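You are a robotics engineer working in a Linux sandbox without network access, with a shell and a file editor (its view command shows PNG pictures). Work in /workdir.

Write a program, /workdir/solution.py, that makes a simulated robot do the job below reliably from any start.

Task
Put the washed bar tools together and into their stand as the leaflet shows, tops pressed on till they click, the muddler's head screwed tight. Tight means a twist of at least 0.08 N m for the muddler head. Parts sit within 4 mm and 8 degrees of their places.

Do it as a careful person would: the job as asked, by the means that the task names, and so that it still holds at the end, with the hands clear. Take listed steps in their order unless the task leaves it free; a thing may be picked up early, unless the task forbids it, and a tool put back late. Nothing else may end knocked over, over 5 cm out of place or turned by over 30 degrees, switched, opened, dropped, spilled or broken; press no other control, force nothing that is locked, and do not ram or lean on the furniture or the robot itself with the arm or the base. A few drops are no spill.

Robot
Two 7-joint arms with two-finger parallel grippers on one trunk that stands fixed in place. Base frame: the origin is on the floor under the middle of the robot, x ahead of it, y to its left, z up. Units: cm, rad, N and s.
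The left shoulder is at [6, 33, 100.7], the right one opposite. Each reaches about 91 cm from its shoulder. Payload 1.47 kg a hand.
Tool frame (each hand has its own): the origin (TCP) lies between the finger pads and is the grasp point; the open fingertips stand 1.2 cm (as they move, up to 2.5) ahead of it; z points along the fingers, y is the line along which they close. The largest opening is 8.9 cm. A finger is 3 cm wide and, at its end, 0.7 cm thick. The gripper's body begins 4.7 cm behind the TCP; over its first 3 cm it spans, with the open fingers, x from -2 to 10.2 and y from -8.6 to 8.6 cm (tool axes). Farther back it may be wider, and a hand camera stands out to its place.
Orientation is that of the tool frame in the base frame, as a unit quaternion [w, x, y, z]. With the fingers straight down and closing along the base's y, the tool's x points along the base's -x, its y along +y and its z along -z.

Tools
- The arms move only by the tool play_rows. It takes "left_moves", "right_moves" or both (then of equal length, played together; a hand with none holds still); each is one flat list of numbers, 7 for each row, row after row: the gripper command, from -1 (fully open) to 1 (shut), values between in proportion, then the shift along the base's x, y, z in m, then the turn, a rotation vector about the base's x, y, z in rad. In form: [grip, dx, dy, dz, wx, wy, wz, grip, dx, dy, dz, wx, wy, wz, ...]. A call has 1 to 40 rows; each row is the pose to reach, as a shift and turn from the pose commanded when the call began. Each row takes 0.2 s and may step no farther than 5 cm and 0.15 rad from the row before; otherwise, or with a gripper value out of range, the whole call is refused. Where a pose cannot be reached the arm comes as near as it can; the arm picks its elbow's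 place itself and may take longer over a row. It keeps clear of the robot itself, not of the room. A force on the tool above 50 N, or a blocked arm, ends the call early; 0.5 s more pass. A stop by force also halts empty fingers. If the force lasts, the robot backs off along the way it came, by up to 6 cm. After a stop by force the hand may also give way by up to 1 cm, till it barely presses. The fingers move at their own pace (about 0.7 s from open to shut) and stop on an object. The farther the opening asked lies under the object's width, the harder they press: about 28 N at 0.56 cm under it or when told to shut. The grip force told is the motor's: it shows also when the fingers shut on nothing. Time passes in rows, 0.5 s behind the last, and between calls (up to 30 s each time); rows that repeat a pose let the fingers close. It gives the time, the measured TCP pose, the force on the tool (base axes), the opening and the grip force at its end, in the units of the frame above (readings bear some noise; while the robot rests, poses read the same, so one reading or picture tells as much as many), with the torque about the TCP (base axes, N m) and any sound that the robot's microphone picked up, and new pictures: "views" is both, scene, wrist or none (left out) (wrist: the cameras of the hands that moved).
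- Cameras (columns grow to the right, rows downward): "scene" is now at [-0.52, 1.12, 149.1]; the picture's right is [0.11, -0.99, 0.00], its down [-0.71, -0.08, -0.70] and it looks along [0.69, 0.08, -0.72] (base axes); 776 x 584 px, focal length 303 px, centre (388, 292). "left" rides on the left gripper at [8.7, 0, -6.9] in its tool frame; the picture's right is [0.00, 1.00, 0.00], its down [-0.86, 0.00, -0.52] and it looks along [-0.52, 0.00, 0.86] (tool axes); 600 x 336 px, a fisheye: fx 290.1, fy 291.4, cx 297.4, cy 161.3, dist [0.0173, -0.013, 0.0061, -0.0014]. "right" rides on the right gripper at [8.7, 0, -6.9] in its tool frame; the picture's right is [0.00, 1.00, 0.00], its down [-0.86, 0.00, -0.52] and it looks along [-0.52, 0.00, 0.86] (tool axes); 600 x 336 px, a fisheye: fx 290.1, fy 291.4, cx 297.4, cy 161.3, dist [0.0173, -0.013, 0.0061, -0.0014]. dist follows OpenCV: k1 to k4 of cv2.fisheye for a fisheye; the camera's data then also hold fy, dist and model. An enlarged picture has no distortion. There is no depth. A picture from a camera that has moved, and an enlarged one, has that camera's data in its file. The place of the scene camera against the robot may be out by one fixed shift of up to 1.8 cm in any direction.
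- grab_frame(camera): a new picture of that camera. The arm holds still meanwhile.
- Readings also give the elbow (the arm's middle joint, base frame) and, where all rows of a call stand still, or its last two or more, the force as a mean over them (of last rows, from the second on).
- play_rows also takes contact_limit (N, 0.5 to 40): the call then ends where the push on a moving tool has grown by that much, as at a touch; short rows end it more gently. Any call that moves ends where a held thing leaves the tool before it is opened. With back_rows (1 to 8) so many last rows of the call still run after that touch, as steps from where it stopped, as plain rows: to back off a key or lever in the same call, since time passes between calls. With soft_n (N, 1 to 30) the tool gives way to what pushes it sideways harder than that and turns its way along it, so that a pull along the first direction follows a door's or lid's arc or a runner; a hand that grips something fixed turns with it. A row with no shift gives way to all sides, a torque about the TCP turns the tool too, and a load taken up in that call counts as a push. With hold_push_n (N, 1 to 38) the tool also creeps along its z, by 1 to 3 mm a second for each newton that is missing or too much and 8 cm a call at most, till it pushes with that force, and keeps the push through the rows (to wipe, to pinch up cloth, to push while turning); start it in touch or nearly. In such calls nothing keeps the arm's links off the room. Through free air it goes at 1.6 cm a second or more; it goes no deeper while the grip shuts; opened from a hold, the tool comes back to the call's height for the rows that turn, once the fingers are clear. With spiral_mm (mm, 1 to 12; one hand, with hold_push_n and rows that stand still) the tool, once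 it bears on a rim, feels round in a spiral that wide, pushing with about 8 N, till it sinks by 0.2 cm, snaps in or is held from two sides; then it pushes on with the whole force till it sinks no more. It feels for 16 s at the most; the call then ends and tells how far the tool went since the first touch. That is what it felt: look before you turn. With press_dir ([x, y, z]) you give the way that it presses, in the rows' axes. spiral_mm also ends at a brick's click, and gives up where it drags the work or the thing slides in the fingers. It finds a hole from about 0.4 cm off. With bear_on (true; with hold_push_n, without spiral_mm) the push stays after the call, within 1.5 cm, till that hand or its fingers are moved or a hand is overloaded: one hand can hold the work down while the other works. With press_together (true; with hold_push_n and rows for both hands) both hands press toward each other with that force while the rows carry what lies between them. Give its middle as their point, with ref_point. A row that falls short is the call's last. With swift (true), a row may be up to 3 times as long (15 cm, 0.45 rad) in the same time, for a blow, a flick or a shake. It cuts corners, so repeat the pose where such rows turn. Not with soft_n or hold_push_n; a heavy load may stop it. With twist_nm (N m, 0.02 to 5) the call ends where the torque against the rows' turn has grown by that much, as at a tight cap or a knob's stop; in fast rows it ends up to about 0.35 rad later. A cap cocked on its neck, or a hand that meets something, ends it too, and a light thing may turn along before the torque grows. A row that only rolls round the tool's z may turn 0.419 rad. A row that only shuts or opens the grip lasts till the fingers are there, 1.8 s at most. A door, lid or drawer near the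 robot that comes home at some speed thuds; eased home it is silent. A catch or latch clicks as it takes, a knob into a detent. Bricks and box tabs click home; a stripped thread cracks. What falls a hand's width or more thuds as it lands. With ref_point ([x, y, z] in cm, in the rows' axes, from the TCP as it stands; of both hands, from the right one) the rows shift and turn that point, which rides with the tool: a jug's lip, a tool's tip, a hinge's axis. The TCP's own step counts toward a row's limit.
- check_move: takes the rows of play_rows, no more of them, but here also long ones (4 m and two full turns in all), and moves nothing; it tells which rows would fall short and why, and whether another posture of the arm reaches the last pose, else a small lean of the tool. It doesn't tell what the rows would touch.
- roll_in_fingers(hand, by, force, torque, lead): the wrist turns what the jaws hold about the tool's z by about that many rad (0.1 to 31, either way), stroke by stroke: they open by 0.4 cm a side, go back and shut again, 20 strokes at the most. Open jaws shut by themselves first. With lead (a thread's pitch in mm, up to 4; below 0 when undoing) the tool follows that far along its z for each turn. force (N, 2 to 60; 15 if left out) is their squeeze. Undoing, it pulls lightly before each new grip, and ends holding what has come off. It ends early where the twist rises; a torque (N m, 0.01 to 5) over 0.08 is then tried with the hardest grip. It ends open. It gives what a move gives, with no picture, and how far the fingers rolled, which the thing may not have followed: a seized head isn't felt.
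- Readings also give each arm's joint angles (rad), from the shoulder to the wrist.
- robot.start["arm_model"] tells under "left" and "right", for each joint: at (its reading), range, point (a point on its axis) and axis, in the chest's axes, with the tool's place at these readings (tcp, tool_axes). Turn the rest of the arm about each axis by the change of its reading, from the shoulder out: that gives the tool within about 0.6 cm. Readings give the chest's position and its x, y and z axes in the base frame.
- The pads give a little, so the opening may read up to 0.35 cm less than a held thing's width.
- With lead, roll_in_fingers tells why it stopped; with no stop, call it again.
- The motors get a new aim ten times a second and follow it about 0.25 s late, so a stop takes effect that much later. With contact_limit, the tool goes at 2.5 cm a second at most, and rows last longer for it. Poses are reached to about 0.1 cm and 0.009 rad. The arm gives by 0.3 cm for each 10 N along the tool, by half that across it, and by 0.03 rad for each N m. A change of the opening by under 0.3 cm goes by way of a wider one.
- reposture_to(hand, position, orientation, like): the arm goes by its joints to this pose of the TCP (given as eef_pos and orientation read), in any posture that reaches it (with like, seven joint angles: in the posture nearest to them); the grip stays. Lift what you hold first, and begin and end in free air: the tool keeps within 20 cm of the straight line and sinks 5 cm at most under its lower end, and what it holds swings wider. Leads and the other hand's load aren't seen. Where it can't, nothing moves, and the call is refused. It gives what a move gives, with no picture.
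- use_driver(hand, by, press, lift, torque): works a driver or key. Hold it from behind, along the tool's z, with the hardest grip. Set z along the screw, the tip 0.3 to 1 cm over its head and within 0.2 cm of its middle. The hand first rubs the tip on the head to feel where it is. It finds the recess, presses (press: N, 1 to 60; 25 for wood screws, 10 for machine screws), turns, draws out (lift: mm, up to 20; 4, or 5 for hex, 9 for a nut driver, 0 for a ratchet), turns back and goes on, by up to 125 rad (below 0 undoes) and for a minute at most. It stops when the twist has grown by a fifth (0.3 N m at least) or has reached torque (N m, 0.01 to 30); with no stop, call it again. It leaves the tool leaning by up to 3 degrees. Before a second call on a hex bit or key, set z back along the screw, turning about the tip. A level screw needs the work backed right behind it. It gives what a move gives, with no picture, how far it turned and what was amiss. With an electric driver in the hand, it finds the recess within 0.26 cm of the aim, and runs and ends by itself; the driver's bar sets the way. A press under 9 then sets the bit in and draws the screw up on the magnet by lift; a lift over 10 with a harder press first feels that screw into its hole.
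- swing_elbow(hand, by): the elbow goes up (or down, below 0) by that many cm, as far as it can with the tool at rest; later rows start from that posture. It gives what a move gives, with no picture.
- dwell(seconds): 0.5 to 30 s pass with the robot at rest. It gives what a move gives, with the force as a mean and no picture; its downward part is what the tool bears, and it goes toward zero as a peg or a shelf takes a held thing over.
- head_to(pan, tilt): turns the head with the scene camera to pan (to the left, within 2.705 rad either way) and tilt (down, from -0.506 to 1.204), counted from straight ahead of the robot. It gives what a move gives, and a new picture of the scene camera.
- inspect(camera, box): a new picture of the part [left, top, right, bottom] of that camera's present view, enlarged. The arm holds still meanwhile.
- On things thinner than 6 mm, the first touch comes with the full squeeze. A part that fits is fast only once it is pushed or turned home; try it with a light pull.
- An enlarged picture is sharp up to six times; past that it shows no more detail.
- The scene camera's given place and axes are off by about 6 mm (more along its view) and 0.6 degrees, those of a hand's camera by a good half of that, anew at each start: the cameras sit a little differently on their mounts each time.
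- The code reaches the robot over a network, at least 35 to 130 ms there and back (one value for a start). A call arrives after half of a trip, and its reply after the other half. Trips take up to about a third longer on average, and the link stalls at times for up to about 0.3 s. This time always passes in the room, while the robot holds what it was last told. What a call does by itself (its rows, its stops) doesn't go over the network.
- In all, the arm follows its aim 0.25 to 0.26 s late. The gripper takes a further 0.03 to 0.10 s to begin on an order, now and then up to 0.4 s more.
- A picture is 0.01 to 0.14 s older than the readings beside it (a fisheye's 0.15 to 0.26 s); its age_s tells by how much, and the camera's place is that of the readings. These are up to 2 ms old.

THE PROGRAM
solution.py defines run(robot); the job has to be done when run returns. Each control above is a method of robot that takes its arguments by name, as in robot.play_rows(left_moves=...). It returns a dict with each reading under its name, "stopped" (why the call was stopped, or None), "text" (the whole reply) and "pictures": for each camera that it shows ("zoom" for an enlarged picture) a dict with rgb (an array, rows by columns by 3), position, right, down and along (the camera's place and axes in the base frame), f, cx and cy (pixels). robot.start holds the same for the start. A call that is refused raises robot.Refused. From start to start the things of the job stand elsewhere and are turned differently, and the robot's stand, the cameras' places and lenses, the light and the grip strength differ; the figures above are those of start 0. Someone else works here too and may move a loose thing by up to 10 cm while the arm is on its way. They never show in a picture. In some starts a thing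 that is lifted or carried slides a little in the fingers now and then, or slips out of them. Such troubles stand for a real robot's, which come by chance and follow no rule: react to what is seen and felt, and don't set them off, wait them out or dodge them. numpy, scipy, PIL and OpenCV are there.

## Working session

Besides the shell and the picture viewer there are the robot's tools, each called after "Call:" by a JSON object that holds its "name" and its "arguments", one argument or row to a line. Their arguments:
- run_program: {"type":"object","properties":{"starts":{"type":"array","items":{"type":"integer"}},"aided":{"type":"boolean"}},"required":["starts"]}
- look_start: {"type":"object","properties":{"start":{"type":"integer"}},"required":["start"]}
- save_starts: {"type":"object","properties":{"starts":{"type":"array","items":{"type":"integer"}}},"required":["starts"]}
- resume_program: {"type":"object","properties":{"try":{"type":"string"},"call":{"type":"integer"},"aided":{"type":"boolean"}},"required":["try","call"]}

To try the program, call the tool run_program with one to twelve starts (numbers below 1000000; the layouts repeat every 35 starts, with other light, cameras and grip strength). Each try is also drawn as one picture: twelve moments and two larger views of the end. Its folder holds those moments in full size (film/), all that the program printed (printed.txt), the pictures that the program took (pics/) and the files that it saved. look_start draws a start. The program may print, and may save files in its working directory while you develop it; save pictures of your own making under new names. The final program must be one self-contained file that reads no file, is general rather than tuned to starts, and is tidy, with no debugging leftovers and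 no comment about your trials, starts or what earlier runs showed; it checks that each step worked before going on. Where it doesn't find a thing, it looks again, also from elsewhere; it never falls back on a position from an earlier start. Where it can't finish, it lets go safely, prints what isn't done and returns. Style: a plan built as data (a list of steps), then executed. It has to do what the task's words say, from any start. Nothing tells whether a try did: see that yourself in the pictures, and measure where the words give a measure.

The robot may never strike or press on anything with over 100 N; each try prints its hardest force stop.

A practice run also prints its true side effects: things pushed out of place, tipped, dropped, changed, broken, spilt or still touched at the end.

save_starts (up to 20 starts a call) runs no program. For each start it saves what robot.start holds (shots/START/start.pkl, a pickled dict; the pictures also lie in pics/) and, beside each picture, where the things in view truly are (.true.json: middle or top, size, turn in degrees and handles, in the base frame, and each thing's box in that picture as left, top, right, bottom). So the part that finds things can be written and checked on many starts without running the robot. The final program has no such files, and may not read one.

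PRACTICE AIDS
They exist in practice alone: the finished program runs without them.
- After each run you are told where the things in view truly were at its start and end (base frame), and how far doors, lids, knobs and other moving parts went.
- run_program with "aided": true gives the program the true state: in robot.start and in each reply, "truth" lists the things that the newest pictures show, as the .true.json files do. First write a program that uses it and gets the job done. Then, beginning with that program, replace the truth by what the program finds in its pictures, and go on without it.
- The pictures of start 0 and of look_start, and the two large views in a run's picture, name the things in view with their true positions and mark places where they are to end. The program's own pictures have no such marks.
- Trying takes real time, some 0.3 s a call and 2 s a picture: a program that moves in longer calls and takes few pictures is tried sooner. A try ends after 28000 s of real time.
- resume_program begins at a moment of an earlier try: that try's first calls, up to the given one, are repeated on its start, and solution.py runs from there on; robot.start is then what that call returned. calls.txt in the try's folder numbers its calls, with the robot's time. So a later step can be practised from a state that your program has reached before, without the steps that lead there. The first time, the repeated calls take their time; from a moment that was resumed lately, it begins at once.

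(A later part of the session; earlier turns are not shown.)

View /tmp/a.png

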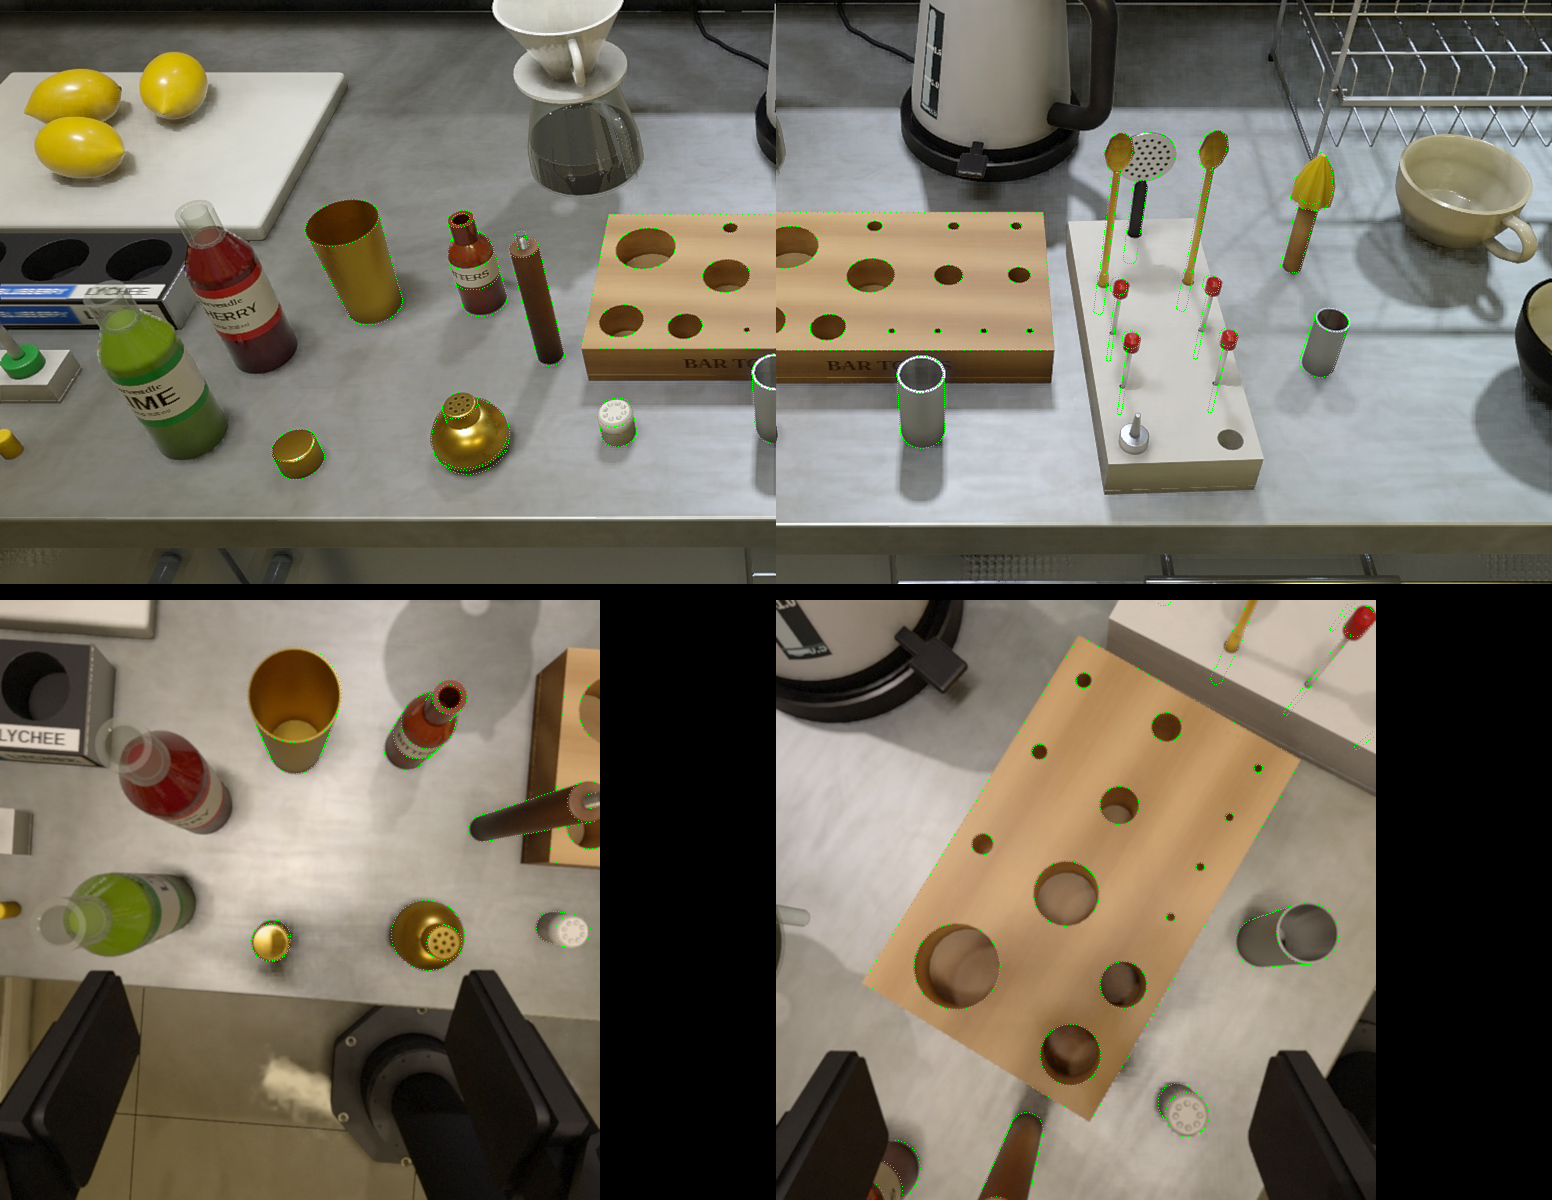

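```bash
cd /workdir; ls; ls dev dev/src runs; wc -l dev/src/*.py; cat dev/src/p1_geometry.py dev/src/p2_arm.py
```

```text
dev
pics
runs
shots
solution.py
start0
dev:
base.py
base2.py
cal0.pkl
cal011.pkl
cam.py
col.py
e1.py
e2.py
e3.py
e4.py
e5.py
e6.py
e7.py
e8.py
e9.py
g1.py
g2.py
g3.py
g4.py
k2.py
kin.py
lib.py
sheet.py
src
t1.py
t2.py
t3.py
t4.py
t5.py
t6.py

dev/src:
p1_geometry.py
p2_arm.py
p3_shapes.py
p4_vision.py

runs:
002_start0
003_start0
004_start0
005_start0
006_start0
007_start0
008_start0
008_start1
008_start2
009_start0
009_start35
009_start70
010_start0
010_start105
010_start140
010_start70
011_start0
011_start1
011_start2
011_start3
011_start4
011_start5
011_start6
011_start7
011_start8
011_start9
  155 dev/src/p1_geometry.py
  183 dev/src/p2_arm.py
  185 dev/src/p3_shapes.py
  211 dev/src/p4_vision.py
  734 total
"""Assemble the bar tool set in its stand, in the order of the leaflet.

Lengths are in cm and angles in degrees unless a name says otherwise. Every
part is found by fitting the edges of its known shape to the pictures.
"""
import itertools
from collections import namedtuple

import cv2
import numpy as np
from scipy.spatial.transform import Rotation

# --------------------------------------------------------------------------
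# Geometry
# --------------------------------------------------------------------------

UP = np.array([0.0, 0.0, 1.0])


class Trouble(Exception):
    """A step did not go as planned; the message says what was seen or felt."""


def norm(v):
    return np.linalg.norm(v, axis=-1)


def unit(v):
    return v / (norm(v)[..., None] + 1e-12)


def turn(rotvec):
    """Rotation matrix of a rotation vector (rad)."""
    return cv2.Rodrigues(np.asarray(rotvec, float))[0]


def rotvec(matrix):
    return Rotation.from_matrix(matrix).as_rotvec()


def about_z(degrees):
    return turn([0, 0, np.radians(degrees)])


def about_y(degrees):
    return turn([0, np.radians(degrees), 0])


def bearing(v):
    return np.degrees(np.arctan2(v[1], v[0]))


def wrapped(degrees, period=360):
    return (degrees + period / 2) % period - period / 2


class Pose:
    """A position p and a rotation matrix R."""

    def __init__(self, p=(0, 0, 0), R=None):
        self.p = np.array(p, float)
        self.R = np.eye(3) if R is None else R

    def __matmul__(self, other):
        return Pose(self.apply(other.p), self.R @ other.R)

    def __add__(self, shift):
        return Pose(self.p + shift, self.R)

    def inverse(self):
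        return Pose(-self.p @ self.R, self.R.T)

    def apply(self, points):
        return np.asarray(points) @ self.R.T + self.p

    def local(self, points):
        return (np.asarray(points) - self.p) @ self.R

    def at_height(self, z):
        return Pose([self.p[0], self.p[1], z], self.R)

    def turned(self, R, centre):
        return Pose(centre + R @ (self.p - centre), R @ self.R)

    @property
    def axis(self):
        return self.R[:, 2]

    @property
    def tilt(self):
        return np.degrees(np.arccos(np.clip(self.R[2, 2], -1, 1)))

    @property
    def yaw(self):
        return bearing(self.R[:, 1]) - 90


def line(a, b, step, turn_step=0.13):
    """Poses from a (left out) to b, at most step cm and turn_step rad apart."""
    w = rotvec(b.R @ a.R.T)
    n = int(max(1, np.ceil(norm(b.p - a.p) / step), np.ceil(norm(w) / turn_step)))
    return [Pose(a.p + (b.p - a.p) * i / n, turn(w * i / n) @ a.R) for i in range(1, n + 1)]


def polyline(poses, step, turn_step=0.13):
    return [p for a, b in zip(poses, poses[1:]) for p in line(a, b, step, turn_step)]


def attitude(heading, pitch):
    """Tool axes: fingers leaning from straight down toward heading, camera on top."""
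    return about_z(heading) @ about_y(-pitch) @ np.diag([1.0, -1.0, -1.0])


class Boxes:
    """A rigid set of boxes, each given as (centre, axes, half sizes)."""

    def __init__(self, boxes):
        self.centres, self.axes, self.halves = (np.array(x, float) for x in zip(*boxes))

    def _local(self, points):
        return (points - self.centres[:, None]) @ self.axes

    def distance(self, points):
        """Signed distance from each point to the nearest box."""
        d = np.abs(self._local(points)) - self.halves[:, None]
        return (norm(np.maximum(d, 0)) + np.minimum(d.max(2), 0)).min(0)

    def hides(self, points, eye, margin=0.0):
        """Which points have a box between them and the eye; the eye's own housing does not count."""
        start, end = self._local(points), self._local(eye[None])
        half = self.halves[:, None] + margin
        a, b = (-half - start) / (end - start + 1e-9), (half - start) / (end - start + 1e-9)
        crossed = np.maximum(np.minimum(a, b).max(2), 0) < np.minimum(np.maximum(a, b).min(2), 1)
        return (crossed & (np.abs(end) > half + 1).any(2)).any(0)

    def skin(self, step):
        points = []
        for centre, axes, half in zip(self.centres, self.axes, self.halves):
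            grid = np.stack(np.meshgrid(*[np.linspace(-h, h, int(2 * h / step) + 2) for h in half]), -1)
            grid = grid.reshape(-1, 3)
            points.append(centre + grid[(np.abs(grid) > half - 1e-6).any(1)] @ axes.T)
        return np.vstack(points)


def box(low, high):
    low, high = np.array(low, float), np.array(high, float)
    return (low + high) / 2, np.eye(3), (high - low) / 2


def bar(a, b, half_width, half_thickness, across=(1.0, 0.0, 0.0)):
    a, b = np.array(a, float), np.array(b, float)
    along = unit(b - a)
    axes = np.column_stack([across, np.cross(along, across), along])
    return (a + b) / 2, axes, (half_width, half_thickness, norm(b - a) / 2)


# --------------------------------------------------------------------------
# Arms and grippers
# --------------------------------------------------------------------------

FULL_GAP = 8.9
FINGER_HALF_WIDTH = 1.5
CAMERA_IN_TOOL = Pose([8.7, 0, -6.9], np.array([[0, -0.856, -0.517], [1, 0, 0], [0, -0.517, 0.856]]))
EASY_POSTURE = np.array([0.0, -0.2, 0.0, 1.9, 0.0, 1.0, 0.0])
GAPS = (0, 1, 2.2, 4.5, 6.7, 8.9)


def fingertip(gap):
    """How far the fingertips stand ahead of the TCP."""
    return np.interp(gap, GAPS, (2.45, 2.55, 2.55, 2.45, 2.0, 1.2))


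def gripper(gap):
    """The gripper's shape in the tool frame: fingers, their links, body, camera and wrist."""
    tip, y = fingertip(gap), gap / 2
    link_y = np.interp(gap, GAPS, (5.1, 5.6, 6.2, 7.2, 7.9, 8.6))
    link_z = np.interp(gap, GAPS, (-3.7, -3.9, -4.1, -4.6, -5.6, -6.9))
    boxes = [box([-2.3, -5.1, -8], [2.3, 5.1, -4.7]), box([-3.7, -5.1, -16], [3.7, 5.1, -8]),
             box([-5.8, -1.6, -12.2], [-3, 1.6, -8.1]), box([-3.8, -3.8, -29], [3.8, 5.5, -16]),
             box([7.4, -1.7, -10], [11.1, 1.7, -6.4]), bar([3.7, 0, -12.5], [9.2, 0, -9], 1.2, 1, (0, 1, 0))]
    for s in (1, -1):
        boxes += [bar([0, s * (y + 0.45), tip], [0, s * (y + 0.45), tip - 2], FINGER_HALF_WIDTH, 0.45),
                  bar([0, s * (y + 0.75), tip - 2], [0, s * (y + 0.75), tip - 5], FINGER_HALF_WIDTH, 0.75),
                  bar([0, s * (y + 1), tip - 4.5], [0, s * (link_y - 0.3), link_z - 0.3], 0.9, 0.6),
                  bar([0, s * (link_y - 0.6), link_z], [0, s * 4.3, -9.5], 0.9, 0.6)]
    return Boxes(boxes)


class Kinematics:
    """One arm's joints, and how they follow the tool."""

    def __init__(self, model, chest):
        self.zero = np.array(model['at'])
        self.low, self.high = np.array(model['range']).T
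        self.points = chest.apply(model['point'])
        self.axes = unit(np.array(model['axis'])) @ chest.R.T
        self.tool = chest @ Pose(model['tcp'], np.array(model['tool_axes']).T)
        self.shoulder = self.points[0]

    def forward(self, q):
        """The tool's pose, and a point on and the direction of each joint's axis."""
        R, t = np.eye(3), np.zeros(3)
        points, axes = np.empty((7, 3)), np.empty((7, 3))
        for i, (point, axis, angle) in enumerate(zip(self.points, self.axes, q - self.zero)):
            points[i], axes[i] = R @ point + t, R @ axis
            R = R @ turn(axis * angle)
            t = points[i] - R @ point
        return Pose(t, R) @ self.tool, points, axes

    def solve(self, pose, q, rounds=60):
        """The joint angles nearest to q that give the pose, or None."""
        for _ in range(rounds):
            tool, points, axes = self.forward(q)
            error = np.r_[(pose.p - tool.p) / 30, rotvec(pose.R @ tool.R.T)]
            if norm(error) < 2e-3:
                return q
            J = np.vstack([np.cross(axes, tool.p - points).T / 30, axes.T])
            dq = J.T @ np.linalg.solve(J @ J.T + 1e-3 * np.eye(6), error)
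            q = np.clip(q + dq * min(1, 0.3 / np.abs(dq).max()), self.low, self.high)
        return None

    def easy(self, q):
        """Whether a posture keeps off the joints' stops and off full stretch."""
        return (q > self.low + 0.08).all() and (q < self.high - 0.08).all() and q[3] > 0.62

    def follow(self, q, poses):
        """The postures along a row of poses, or None where the arm cannot follow smoothly."""
        postures = []
        for pose in poses:
            new = self.solve(pose, q, 8)
            if new is None or not self.easy(new) or np.abs(new - q).max() > 0.6:
                return None
            q = new
            postures.append(q)
        return postures


class Link:
    """The connection to the robot; keeps its newest readings and what it heard."""

    def __init__(self, robot):
        self.robot = robot
        self.readings = robot.start
        self.sounds = []

    def call(self, name, **arguments):
        try:
            reply = getattr(self.robot, name)(**arguments)
        except self.robot.Refused as refusal:
            raise Trouble(f'{name} was refused: {refusal}') from None
        if 'left_eef_pos' in reply:
            self.readings = reply
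        for text in reply['text'].splitlines():
            if text.startswith('heard:'):
                self.sounds += text[6:].replace(',', ' ').split()
        return reply


class Hand:
    """One arm with its gripper."""

    def __init__(self, link, name):
        start = link.readings
        self.link, self.name = link, name
        self.side = 1 if name == 'left' else -1
        chest = Pose(start['chest position'], np.array(start['chest axes']).T)
        self.arm = Kinematics(start['arm_model'][name], chest)
        self.aim = self.pose
        self.opening = FULL_GAP

    def reading(self, what):
        return np.array(self.link.readings[f'{self.name}_{what}'], float)

    @property
    def pose(self):
        w, x, y, z = self.reading('orientation')
        return Pose(self.reading('eef_pos'), Rotation.from_quat([x, y, z, w]).as_matrix())

    @property
    def gap(self):
        return float(self.reading('finger_gap'))

    @property
    def joints(self):
        return self.reading('joint angles')

    def heading_to(self, point):
        return bearing(point - self.arm.shoulder)

    def play(self, poses, opening=None, **options):
        """Pass through the poses, one a row. Returns why it stopped, or None."""
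        if opening is not None:
            self.opening = min(opening, FULL_GAP)
        for i in range(0, len(poses), 40):
            rows = [np.r_[1 - 2 * self.opening / FULL_GAP, (pose.p - self.aim.p) / 100,
                          rotvec(pose.R @ self.aim.R.T)] for pose in poses[i:i + 40]]
            reply = self.link.call('play_rows', **{f'{self.name}_moves': np.ravel(rows).tolist()}, **options)
            self.aim = self.pose if reply['stopped'] else poses[i:i + 40][-1]
            if reply['stopped']:
                return reply['stopped']
        return None

    def move(self, *poses, step=4.0, opening=None):
        """Go through free air by straight lines, and check that the tool got there."""
        stopped = self.play(polyline([self.aim, *poses], step), opening)
        miss = norm(self.pose.p - poses[-1].p)
        if miss > 0.45:
            self.aim = self.pose
        if stopped or miss > 2.0:
            raise Trouble(f'the {self.name} hand stopped: {stopped or "it fell short"}')

    def feel(self, pose, force=3.0, step=0.5):
        """Go slowly toward a pose; True if something was touched on the way."""
        stopped = self.play(line(self.aim, pose, step), contact_limit=force)
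        if stopped and 'as much as was asked' not in stopped:
            raise Trouble(f'the {self.name} hand stopped: {stopped}')
        return bool(stopped)

    def grip(self, opening):
        self.play([self.aim], opening)

    def trim(self, tip, goal, tolerance=0.05, rounds=3):
        """Take up the joints' play: bring tip (tool frame) level over goal."""
        for _ in range(rounds):
            error = (goal - self.pose.apply(tip)) * [1, 1, 0]
            if norm(error) < tolerance:
                return
            self.move(self.aim + 0.65 * error)

    def swing(self, pose, posture):
        """Go to a pose by the joints, ending in the given posture."""
        x, y, z, w = Rotation.from_matrix(pose.R).as_quat()
        reply = self.link.call('reposture_to', hand=self.name, position=pose.p.tolist(),
                               orientation=[w, x, y, z], like=list(posture))
        self.aim = self.pose if reply['stopped'] else pose
        if reply['stopped']:
            raise Trouble(f'the {self.name} hand stopped: {reply["stopped"]}')
```

```bash
cd /workdir; cat dev/src/p3_shapes.py dev/src/p4_vision.py
```

```text
# --------------------------------------------------------------------------
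# The shapes of the things
# --------------------------------------------------------------------------

COUNTER = 80.0
BLOCK_HEIGHT = 4.0


def circle(radius, step):
    """Unit vectors round the z axis, about step apart at this radius."""
    a = np.linspace(0, 2 * np.pi, int(2 * np.pi * radius / step) + 6, endpoint=False)
    return np.c_[np.cos(a), np.sin(a), np.zeros_like(a)]


class Turned:
    """A turned part: its profile (height, radius) from the foot up, the circles that show on it,
    its colours as (from height, to height, name) and a flat blade (middle height, half width, half height).
    """

    def __init__(self, profile, rings, colours, blade=None):
        self.z, self.r = np.array([(0, 0), *profile, (profile[-1][0], 0)], float).T
        self.rings, self.colours, self.blade = rings, colours, blade
        self.normals = unit(np.c_[np.diff(self.z), -np.diff(self.r)])
        self.length = blade[0] + blade[2] if blade else self.z[-1]
        self.radius = max(self.r.max(), blade[1] if blade else 0)
        self.skin, self.skin_normals = self._surface(0.45)

    def radius_at(self, z):
        return np.interp(z, self.z[1:-1], self.r[1:-1], left=0, right=0)

    def _blade_rim(self, step):
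        middle, half_width, half_height = self.blade
        c = circle(half_height, step)
        zeros = c[:, 2]
        return (np.c_[zeros, half_width * c[:, 0], middle + half_height * c[:, 1]],
                unit(np.c_[zeros, -half_width * c[:, 1], half_height * c[:, 0]]))

    def _surface(self, step):
        points, normals = [], []
        for z0, z1, r0, r1, (out, up) in zip(self.z, self.z[1:], self.r, self.r[1:], self.normals):
            for t in np.linspace(0, 1, int(np.hypot(z1 - z0, r1 - r0) / step) + 1, endpoint=False):
                r = r0 + t * (r1 - r0)
                c = circle(r, step)
                points.append(r * c + (z0 + t * (z1 - z0)) * UP)
                normals.append(out * c + up * UP)
        if self.blade:
            rim, middle = self._blade_rim(step)[0], self.blade[0] * UP
            for scale, side in ((1, 1), (1, -1), (0.7, 1), (0.7, -1), (0.35, 1), (0.35, -1)):
                points.append(middle + scale * (rim - middle))
                normals.append(np.tile([side, 0.0, 0.0], (len(rim), 1)))
        return np.vstack(points), np.vstack(normals)

    def edges(self, eye, step):
        """Points on the edges that show from the eye, and the edges' directions."""
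        points, tangents = [], []
        reach, facing = np.hypot(eye[0], eye[1]) + 1e-9, np.arctan2(eye[1], eye[0])
        for z0, z1, r0, r1, (out, up) in zip(self.z, self.z[1:], self.r, self.r[1:], self.normals):
            cosine = (r0 - up * (eye[2] - z0) / out) / reach if out > 1e-6 else 2
            if abs(cosine) < 1:
                n = int(np.hypot(z1 - z0, r1 - r0) / step) + 1
                t = (np.arange(n)[:, None] + 0.5) / n
                for a in (facing + np.arccos(cosine), facing - np.arccos(cosine)):
                    c = np.array([np.cos(a), np.sin(a), 0])
                    a0, a1 = r0 * c + z0 * UP, r1 * c + z1 * UP
                    points.append(a0 + t * (a1 - a0))
                    tangents.append(np.tile(unit(a1 - a0), (n, 1)))
        corners = [(z, r) for z, r in zip(self.z[1:-1], self.r[1:-1])]
        for i, (z, r) in enumerate(corners + [ring for ring in self.rings if ring not in corners]):
            c = circle(r, step)
            if (z, r) not in self.rings:
                front = [out * (c @ eye - r) + up * (eye[2] - z) > 0 for out, up in self.normals[i:i + 2]]
                c = c[front[0] != front[1]]
            points.append(r * c + z * UP)
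            tangents.append(np.c_[-c[:, 1], c[:, 0], c[:, 2]])
        if self.blade:
            rim, along = self._blade_rim(step)
            points.append(rim)
            tangents.append(along)
        points, tangents = np.vstack(points), np.vstack(tangents)
        shown = ~self.hides(points, eye, -0.05)
        return points[shown], tangents[shown]

    def hides(self, points, eye, margin=0.0):
        """Which points have this part between them and the eye."""
        way = unit(eye - points) + 1e-9
        t = (self.z[1:-1] - points[:, 2:]) / way[:, 2:]
        crossings = points[:, None, :2] + t[..., None] * way[:, None, :2]
        hidden = ((t > 0.1) & (norm(crossings) < self.r[1:-1] + margin)).any(1)
        t = -(points[:, :2] * way[:, :2]).sum(1) / (way[:, :2] ** 2).sum(1)
        nearest = points + t[:, None] * way
        radius = self.radius_at(nearest[:, 2])
        hidden |= (t > 0.05) & (radius > 0) & (norm(nearest[:, :2]) < radius + margin)
        if self.blade:
            middle, half_width, half_height = self.blade
            t = -points[:, 0] / way[:, 0]
            on = points + t[:, None] * way - middle * UP
            hidden |= (t > 0.1) & (np.hypot(on[:, 1] / (half_width + margin), on[:, 2] / (half_height + margin)) < 1)
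        return hidden


Hole = namedtuple('Hole', 'x y radius')


class Block:
    """A block with holes in its top; the origin lies in the top, x points away from the robot."""

    def __init__(self, low, high, holes, floor):
        self.low, self.high, self.floor = np.array(low), np.array(high), floor - BLOCK_HEIGHT
        self.holes = {name: Hole(*hole) for name, hole in holes.items()}
        self.solid = Boxes([box([*low, -BLOCK_HEIGHT], [*high, 0])])
        skin = self.solid.skin(0.7)
        self.skin = skin[skin[:, 2] > -BLOCK_HEIGHT + 0.1]

    def seat(self, name):
        """The pose of a part that stands in the hole of this name."""
        hole = self.holes[name]
        return Pose([hole.x, hole.y, self.floor])

    def edges(self, eye, step):
        points, tangents = [], []
        for hole in self.holes.values():
            c = circle(hole.radius, step)
            points.append(hole.radius * c + [hole.x, hole.y, 0])
            tangents.append(np.c_[-c[:, 1], c[:, 0], c[:, 2]])
        (x0, y0), (x1, y1) = self.low, self.high
        corners = np.array([[x0, y0, 0], [x1, y0, 0], [x1, y1, 0], [x0, y1, 0]])
        for a, b in zip(corners, np.roll(corners, 1, 0)):
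            t = np.linspace(0.02, 0.98, int(norm(b - a) / step / 2))[:, None]
            points.append(a + t * (b - a))
            tangents.append(np.tile(unit(b - a), (len(t), 1)))
        return np.vstack(points), np.vstack(tangents)

    def hides(self, points, eye, margin=0.0):
        return self.solid.hides(points, eye, -0.03)


SHAPES = {
    'stand': Block((-8.2, -14.6), (7.8, 11.0), floor=0.8, holes={
        'body': (3.4, 7.2, 2.6), 'julep': (6, 0, 0.66), 'stirrer 1': (6, -6.8, 0.5), 'stirrer 2': (6, -12.2, 0.5),
        'bottle': (0, 0, 2.0), 'handle': (0, -6.4, 1.2), 'reamer': (0, -12.2, 0.95),
        'large thimble': (-5.2, 8.2, 1.8), 'small thimble': (-5.8, 3.0, 1.4), 'pick 1': (-6.2, -2.0, 0.265),
        'pick 2': (-6.2, -5.6, 0.265), 'pick 3': (-6.2, -9.2, 0.265), 'pick 4': (-6.2, -12.8, 0.265)}),
    'rack': Block((-24.5, -5.5), (2.5, 5.5), floor=0.6, holes={
        'julep': (0, 0, 0.66), 'stirrer 1': (-6, 3.5, 0.5), 'stirrer 2': (-6, -3.5, 0.5),
        'pick 1': (-16.9, 3.5, 0.265), 'pick 2': (-16.9, -3.5, 0.265), 'pick 3': (-11.5, 3.5, 0.265),
        'pick 4': (-11.5, -3.5, 0.265), 'pourer': (-22.4, 3.5, 0.68), 'spare': (-22.4, -3.5, 0.95)}),
    'body': Turned([(0, 2.25), (9.8, 2.85)], [(9.8, 2.85)], [(1, 9.5, 'brass')]),
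    'top': Turned([(0, 2.55), (0.85, 2.6), (0.9, 2.85), (1.5, 2.85), (2.3, 2.65), (3.0, 2.3), (3.7, 1.27), (5.1, 1.27)],
                  [(5.1, 1.27)], [(1, 5.2, 'brass')]),
    'cap': Turned([(0, 1.6), (2.0, 1.6), (2.1, 1.5)], [(2.1, 1.5)], [(0.3, 2.2, 'brass')]),
    'bottle': Turned([(0, 1.9), (5.7, 1.9), (6.8, 1.6), (7.6, 1.05), (9.6, 1.05)],
                     [(3.3, 1.9), (5.7, 1.9), (9.6, 1.05), (9.6, 0.72)],
                     [(0.3, 3.1, 'red glass'), (3.5, 5.5, 'cream'), (5.9, 9.5, 'red glass')]),
    'pourer': Turned([(0, 0.55), (1.6, 0.58), (1.601, 1.02), (2.6, 1.02), (2.601, 0.38), (4.9, 0.2)],
                     [(2.6, 1.02), (4.9, 0.2)], [(1.7, 5, 'steel')]),
    'handle': Turned([(0, 1.1), (12.4, 1.1), (12.401, 0.39), (13.8, 0.39)], [(12.4, 1.1), (13.8, 0.39)],
                     [(0.5, 12, 'dark wood')]),
    'head': Turned([(0, 1.35), (2.55, 1.35)], [(2.55, 1.35)], [(0.3, 2.7, 'cream')]),
    'reamer': Turned([(0, 0.83), (8, 0.83), (8.001, 1.62), (9.2, 1.62), (11.3, 1.05), (12.6, 0.2)], [],
                     [(0.5, 7.5, 'wood'), (8.2, 12.4, 'yellow')]),
    'large thimble': Turned([(0, 1.7), (6.6, 1.7)], [(6.6, 1.7)], [(0.5, 6.5, 'steel')]),
    'small thimble': Turned([(0, 1.3), (5.4, 1.3)], [(5.4, 1.3)], [(0.5, 5.3, 'steel')]),
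    'pick': Turned([(0, 0.16), (7.8, 0.16), (7.801, 0.3), (8.1, 0.6), (8.7, 0.6), (9, 0.3)], [], [(7.9, 9.1, 'red')]),
    'stirrer': Turned([(0, 0.4), (4.1, 0.4), (4.5, 0.28), (15.2, 0.28)], [], [(0.5, 18.5, 'brass')],
                      blade=(16.9, 1.05, 1.8)),
    'julep': Turned([(0, 0.57), (8.5, 0.57), (9, 0.4)], [], [(0.5, 8.5, 'black')], blade=(11.5, 2.5, 2.5)),
}


class Thing:
    """A named thing and where it is believed to be (None while that is unknown)."""

    def __init__(self, name, pose=None):
        self.name, self.pose = name, pose
        self.kind = name.rstrip(' 1234')
        self.shape = SHAPES[self.kind]

    @property
    def middle(self):
        return self.pose.apply(self.shape.length / 2 * UP)

    def cloud(self):
        return self.pose.apply(self.shape.skin)


# --------------------------------------------------------------------------
# Pictures, and fitting shapes to them
# --------------------------------------------------------------------------

Match = namedtuple('Match', 'view points normals targets')
Fit = namedtuple('Fit', 'pose score')


def nudge(x):
    """The small motion of six numbers: a shift and a rotation vector."""
    return Pose(x[:3], turn(x[3:]))


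def sample(image, uv):
    flat = uv.reshape(-1, 2).astype(np.float32)
    rows = -(-len(flat) // 1000) or 1
    grid = np.resize(flat, (rows, 1000, 2)) if len(flat) else np.zeros((1, 1000, 2), np.float32)
    values = cv2.remap(image, grid, None, cv2.INTER_LINEAR, borderMode=cv2.BORDER_REPLICATE)
    return values.reshape(rows * 1000, -1)[:len(flat)].reshape(*uv.shape[:-1], -1 if len(flat) else 3)


class Camera:
    """A camera, and the correction to its stated place."""

    def __init__(self, name, doubt):
        self.name = name
        self.doubt = np.array([doubt] * 3 + [0.012] * 3)
        self.mount = Pose()


class View:
    """A picture, where it was taken from, and the grippers that may stand in it."""

    def __init__(self, picture, camera, grippers):
        self.camera, self.grippers = camera, grippers
        u, _, vt = np.linalg.svd(np.column_stack([picture['right'], picture['down'], picture['along']]))
        self.stated = Pose(picture['position'], u @ vt)
        self.f = np.array([picture['f'], picture.get('fy', picture['f'])])
        self.centre = np.array([picture['cx'], picture['cy']])
        self.fisheye = picture['dist'] if picture.get('model') == 'fisheye' else None
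        self.size = np.array(picture['rgb'].shape[1::-1])
        self.rgb = np.asarray(picture['rgb'], np.float32)
        self.image = cv2.GaussianBlur(np.sqrt(self.rgb / self.rgb.mean() + 0.02), (0, 0), 0.8)
        self._grain = {}

    @property
    def pose(self):
        return self.stated @ self.camera.mount

    def project(self, points, pose=None):
        q = (pose or self.pose).local(points)
        if self.fisheye is None:
            return self.centre + self.f * q[..., :2] / np.maximum(q[..., 2:], 1e-3)
        r = norm(q[..., :2]) + 1e-9
        a = np.arctan2(r, q[..., 2])
        bent = a * np.polyval([*self.fisheye[::-1], 1], a * a)
        return self.centre + self.f * q[..., :2] * (bent / r)[..., None]

    def inside(self, uv, border=2):
        return ((uv > border) & (uv < self.size - 1 - border)).all(-1)

    def pixel_size(self, point):
        return norm(point - self.pose.p) / self.f[0]

    def clear(self, points, others):
        """Which points lie in the picture with no gripper or other thing in front of them."""
        eye = self.pose.p
        shown = self.inside(self.project(points))
        for pose, boxes in self.grippers:
            if shown.any():
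                shown[shown] = ~boxes.hides(pose.local(points[shown]), pose.local(eye), 0.03)
        for other in others:
            if shown.any():
                shown[shown] = ~other.shape.hides(other.pose.local(points[shown]), other.pose.local(eye), 0.05)
        return shown

    def grain(self, blur):
        """The way edges run at each pixel, as a vector of twice their angle; short where they are faint."""
        if blur not in self._grain:
            gx, gy = (cv2.Sobel(self.image, cv2.CV_32F, *d, scale=1 / 8) for d in ((1, 0), (0, 1)))
            xx, yy, xy = (cv2.GaussianBlur(a.sum(2), (0, 0), blur) for a in (gx * gx, gy * gy, gx * gy))
            self._grain[blur] = np.dstack([xx - yy, 2 * xy]) / (xx + yy + 0.02 ** 2)[..., None]
        return self._grain[blur]

    def outline(self, shape, pose, others=(), spacing=3.0):
        """Points on a shape's edges that show here (shape's frame), their pixels and normals."""
        step = max(spacing * self.pixel_size(pose.p), 0.05)
        local, tangents = shape.edges(pose.local(self.pose.p), step)
        points = pose.apply(local)
        uv = self.project(points)
        along = self.project(points + step * tangents @ pose.R.T) - uv
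        keep = self.clear(points, others) & (norm(along) > 0.2 * spacing)
        return local[keep], uv[keep], unit(along[keep])[:, ::-1] * [1, -1]

    def support(self, shape, pose, others=(), blur=0.6):
        """How well each point of a shape's outline is borne out, from -1 to 1."""
        _, uv, normals = self.outline(shape, pose, others)
        return (sample(self.grain(blur), uv)[:, :2] * doubled(normals)).sum(1)

    def match(self, shape, pose, reach, others=()):
        """Pair the points of a shape's outline with edges in the picture within reach (cm)."""
        local, uv, normals = self.outline(shape, pose, others)
        width = max(reach / self.pixel_size(pose.p), 1.5)
        offsets = np.arange(-np.ceil(width) - 1, np.ceil(width) + 1.1, 0.5)
        across = uv[:, None] + offsets[:, None] * normals[:, None]
        sideways = (normals[:, ::-1] * [1, -1])[:, None]
        colours = sum(sample(self.image, across + s * sideways) for s in (-1.2, 0, 1.2)) / 3
        slope = norm(np.gradient(colours, 0.5, axis=1))
        before, here, after = slope[:, :-2], slope[:, 1:-1], slope[:, 2:]
        merit = here / (here + 0.04) * np.exp(-0.7 * (offsets[1:-1] / width) ** 2)
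        merit *= (here >= before) & (here >= after) & (here > 0.012)
        at = (np.arange(len(uv)), merit.argmax(1))
        fine = (before[at] - after[at]) / (before[at] + after[at] - 2 * here[at] - 1e-9) / 4
        targets = (uv * normals).sum(1) + offsets[1:-1][at[1]] + fine
        found = merit[at] > 0
        return Match(self, local[found], normals[found], targets[found])


def doubled(normals):
    x, y = normals.T
    return np.c_[x * x - y * y, 2 * x * y]


def misfit(match, pose, camera_pose=None):
    uv = match.view.project(pose.apply(match.points), camera_pose)
    return (uv * match.normals).sum(1) - match.targets


def settle(residuals, x, doubt):
    """Robust least squares (pixels); doubt is each unknown's prior spread about 0, and 0 fixes it."""
    x, free = x.copy(), np.flatnonzero(doubt)
    r = residuals(x)
    if len(r) < 8:
        return x
    J = np.column_stack([(residuals(x + 1e-4 * np.eye(len(x))[i]) - r) / 1e-4 for i in free])
    step, stiffness = np.zeros(len(free)), (3.0 / doubt[free]) ** 2
    for _ in range(6):
        e = r + J @ step
        weights = 1 / (1 + (e / max(1.5 * np.median(np.abs(e)), 0.4)) ** 2) ** 1.5
        step = -np.linalg.solve((J.T * weights) @ J + np.diag(stiffness), (J.T * weights) @ r + stiffness * x[free])
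    x[free] += step
    return x


def mean_support(shape, pose, views, others=()):
    """A shape's support over several views; few visible points count for little."""
    values = [view.support(shape, pose, others) for view in views]
    weights = np.array([len(v) / (len(v) + 30) for v in values])
    return sum(w * v.mean() for w, v in zip(weights, values) if len(v)) / max(weights.sum(), 0.4)


def fit(shape, pose, views, doubt, reaches=(0.4, 0.25, 0.12, 0.06), others=(), frame=None):
    """Move a shape till its edges lie on those in the views.

    doubt gives the freedom along and about (rad) the axes of frame, by default the base's at the shape's foot.
    """
    frame = frame or Pose(pose.p)
    rest, x, doubt = frame.inverse() @ pose, np.zeros(6), np.array(doubt, float)
    for reach in reaches:
        matches = [view.match(shape, frame @ nudge(x) @ rest, reach, others) for view in views]
        x = settle(lambda v: np.concatenate([misfit(m, frame @ nudge(v) @ rest) for m in matches]), x, doubt)
    pose = frame @ nudge(x) @ rest
    return Fit(pose, mean_support(shape, pose, views, others))


def scan(view, shape, pose, shifts, others=(), blur=1.5, spacing=5.0):
    """The support for a shape at pose plus each of the shifts, which should be small against its distance."""
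    local, _, normals = view.outline(shape, pose, others, spacing)
    if len(local) < 10:
        return np.zeros(len(shifts))
    uv = view.project(pose.apply(local) + shifts[:, None])
    votes = (sample(view.grain(blur), uv) * doubled(normals)).sum(2) * view.inside(uv)
    return votes.sum(1) / (len(local) + 8)


def square(half, step):
    """Level shifts that fill a square."""
    a = np.arange(-half + step / 2, half, step)
    return np.array([(x, y, 0) for x in a for y in a])


def calibrate(things, views, reaches, others=()):
    """Find together where the blocks stand and how the cameras sit on their mounts."""
    cameras = list({view.camera.name: view.camera for view in views}.values())
    starts = [thing.pose for thing in things] + [camera.mount for camera in cameras]
    doubt = np.concatenate([[2, 2, 0.1, 0, 0, 0.1]] * len(things) + [camera.doubt for camera in cameras])

    def put(x):
        poses = [start @ nudge(part) for start, part in zip(starts, x.reshape(-1, 6))]
        for thing, pose in zip(things, poses):
            thing.pose = pose
        for camera, pose in zip(cameras, poses[len(things):]):
            camera.mount = pose

    def residuals(x):
        put(x)
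        return np.concatenate([misfit(match, thing.pose) for thing, match in matches])

    x = np.zeros(len(doubt))
    for reach in reaches:
        matches = []
        for thing, view in itertools.product(things, views):
            pose = thing.pose
            if reach > 0.3:
                shifts = square(reach, 0.1)
                pose = pose + shifts[scan(view, thing.shape, pose, shifts, others, spacing=8).argmax()]
            matches.append((thing, view.match(thing.shape, pose, min(reach, 0.25), others)))
        x = settle(residuals, x, doubt)
        put(x)
```

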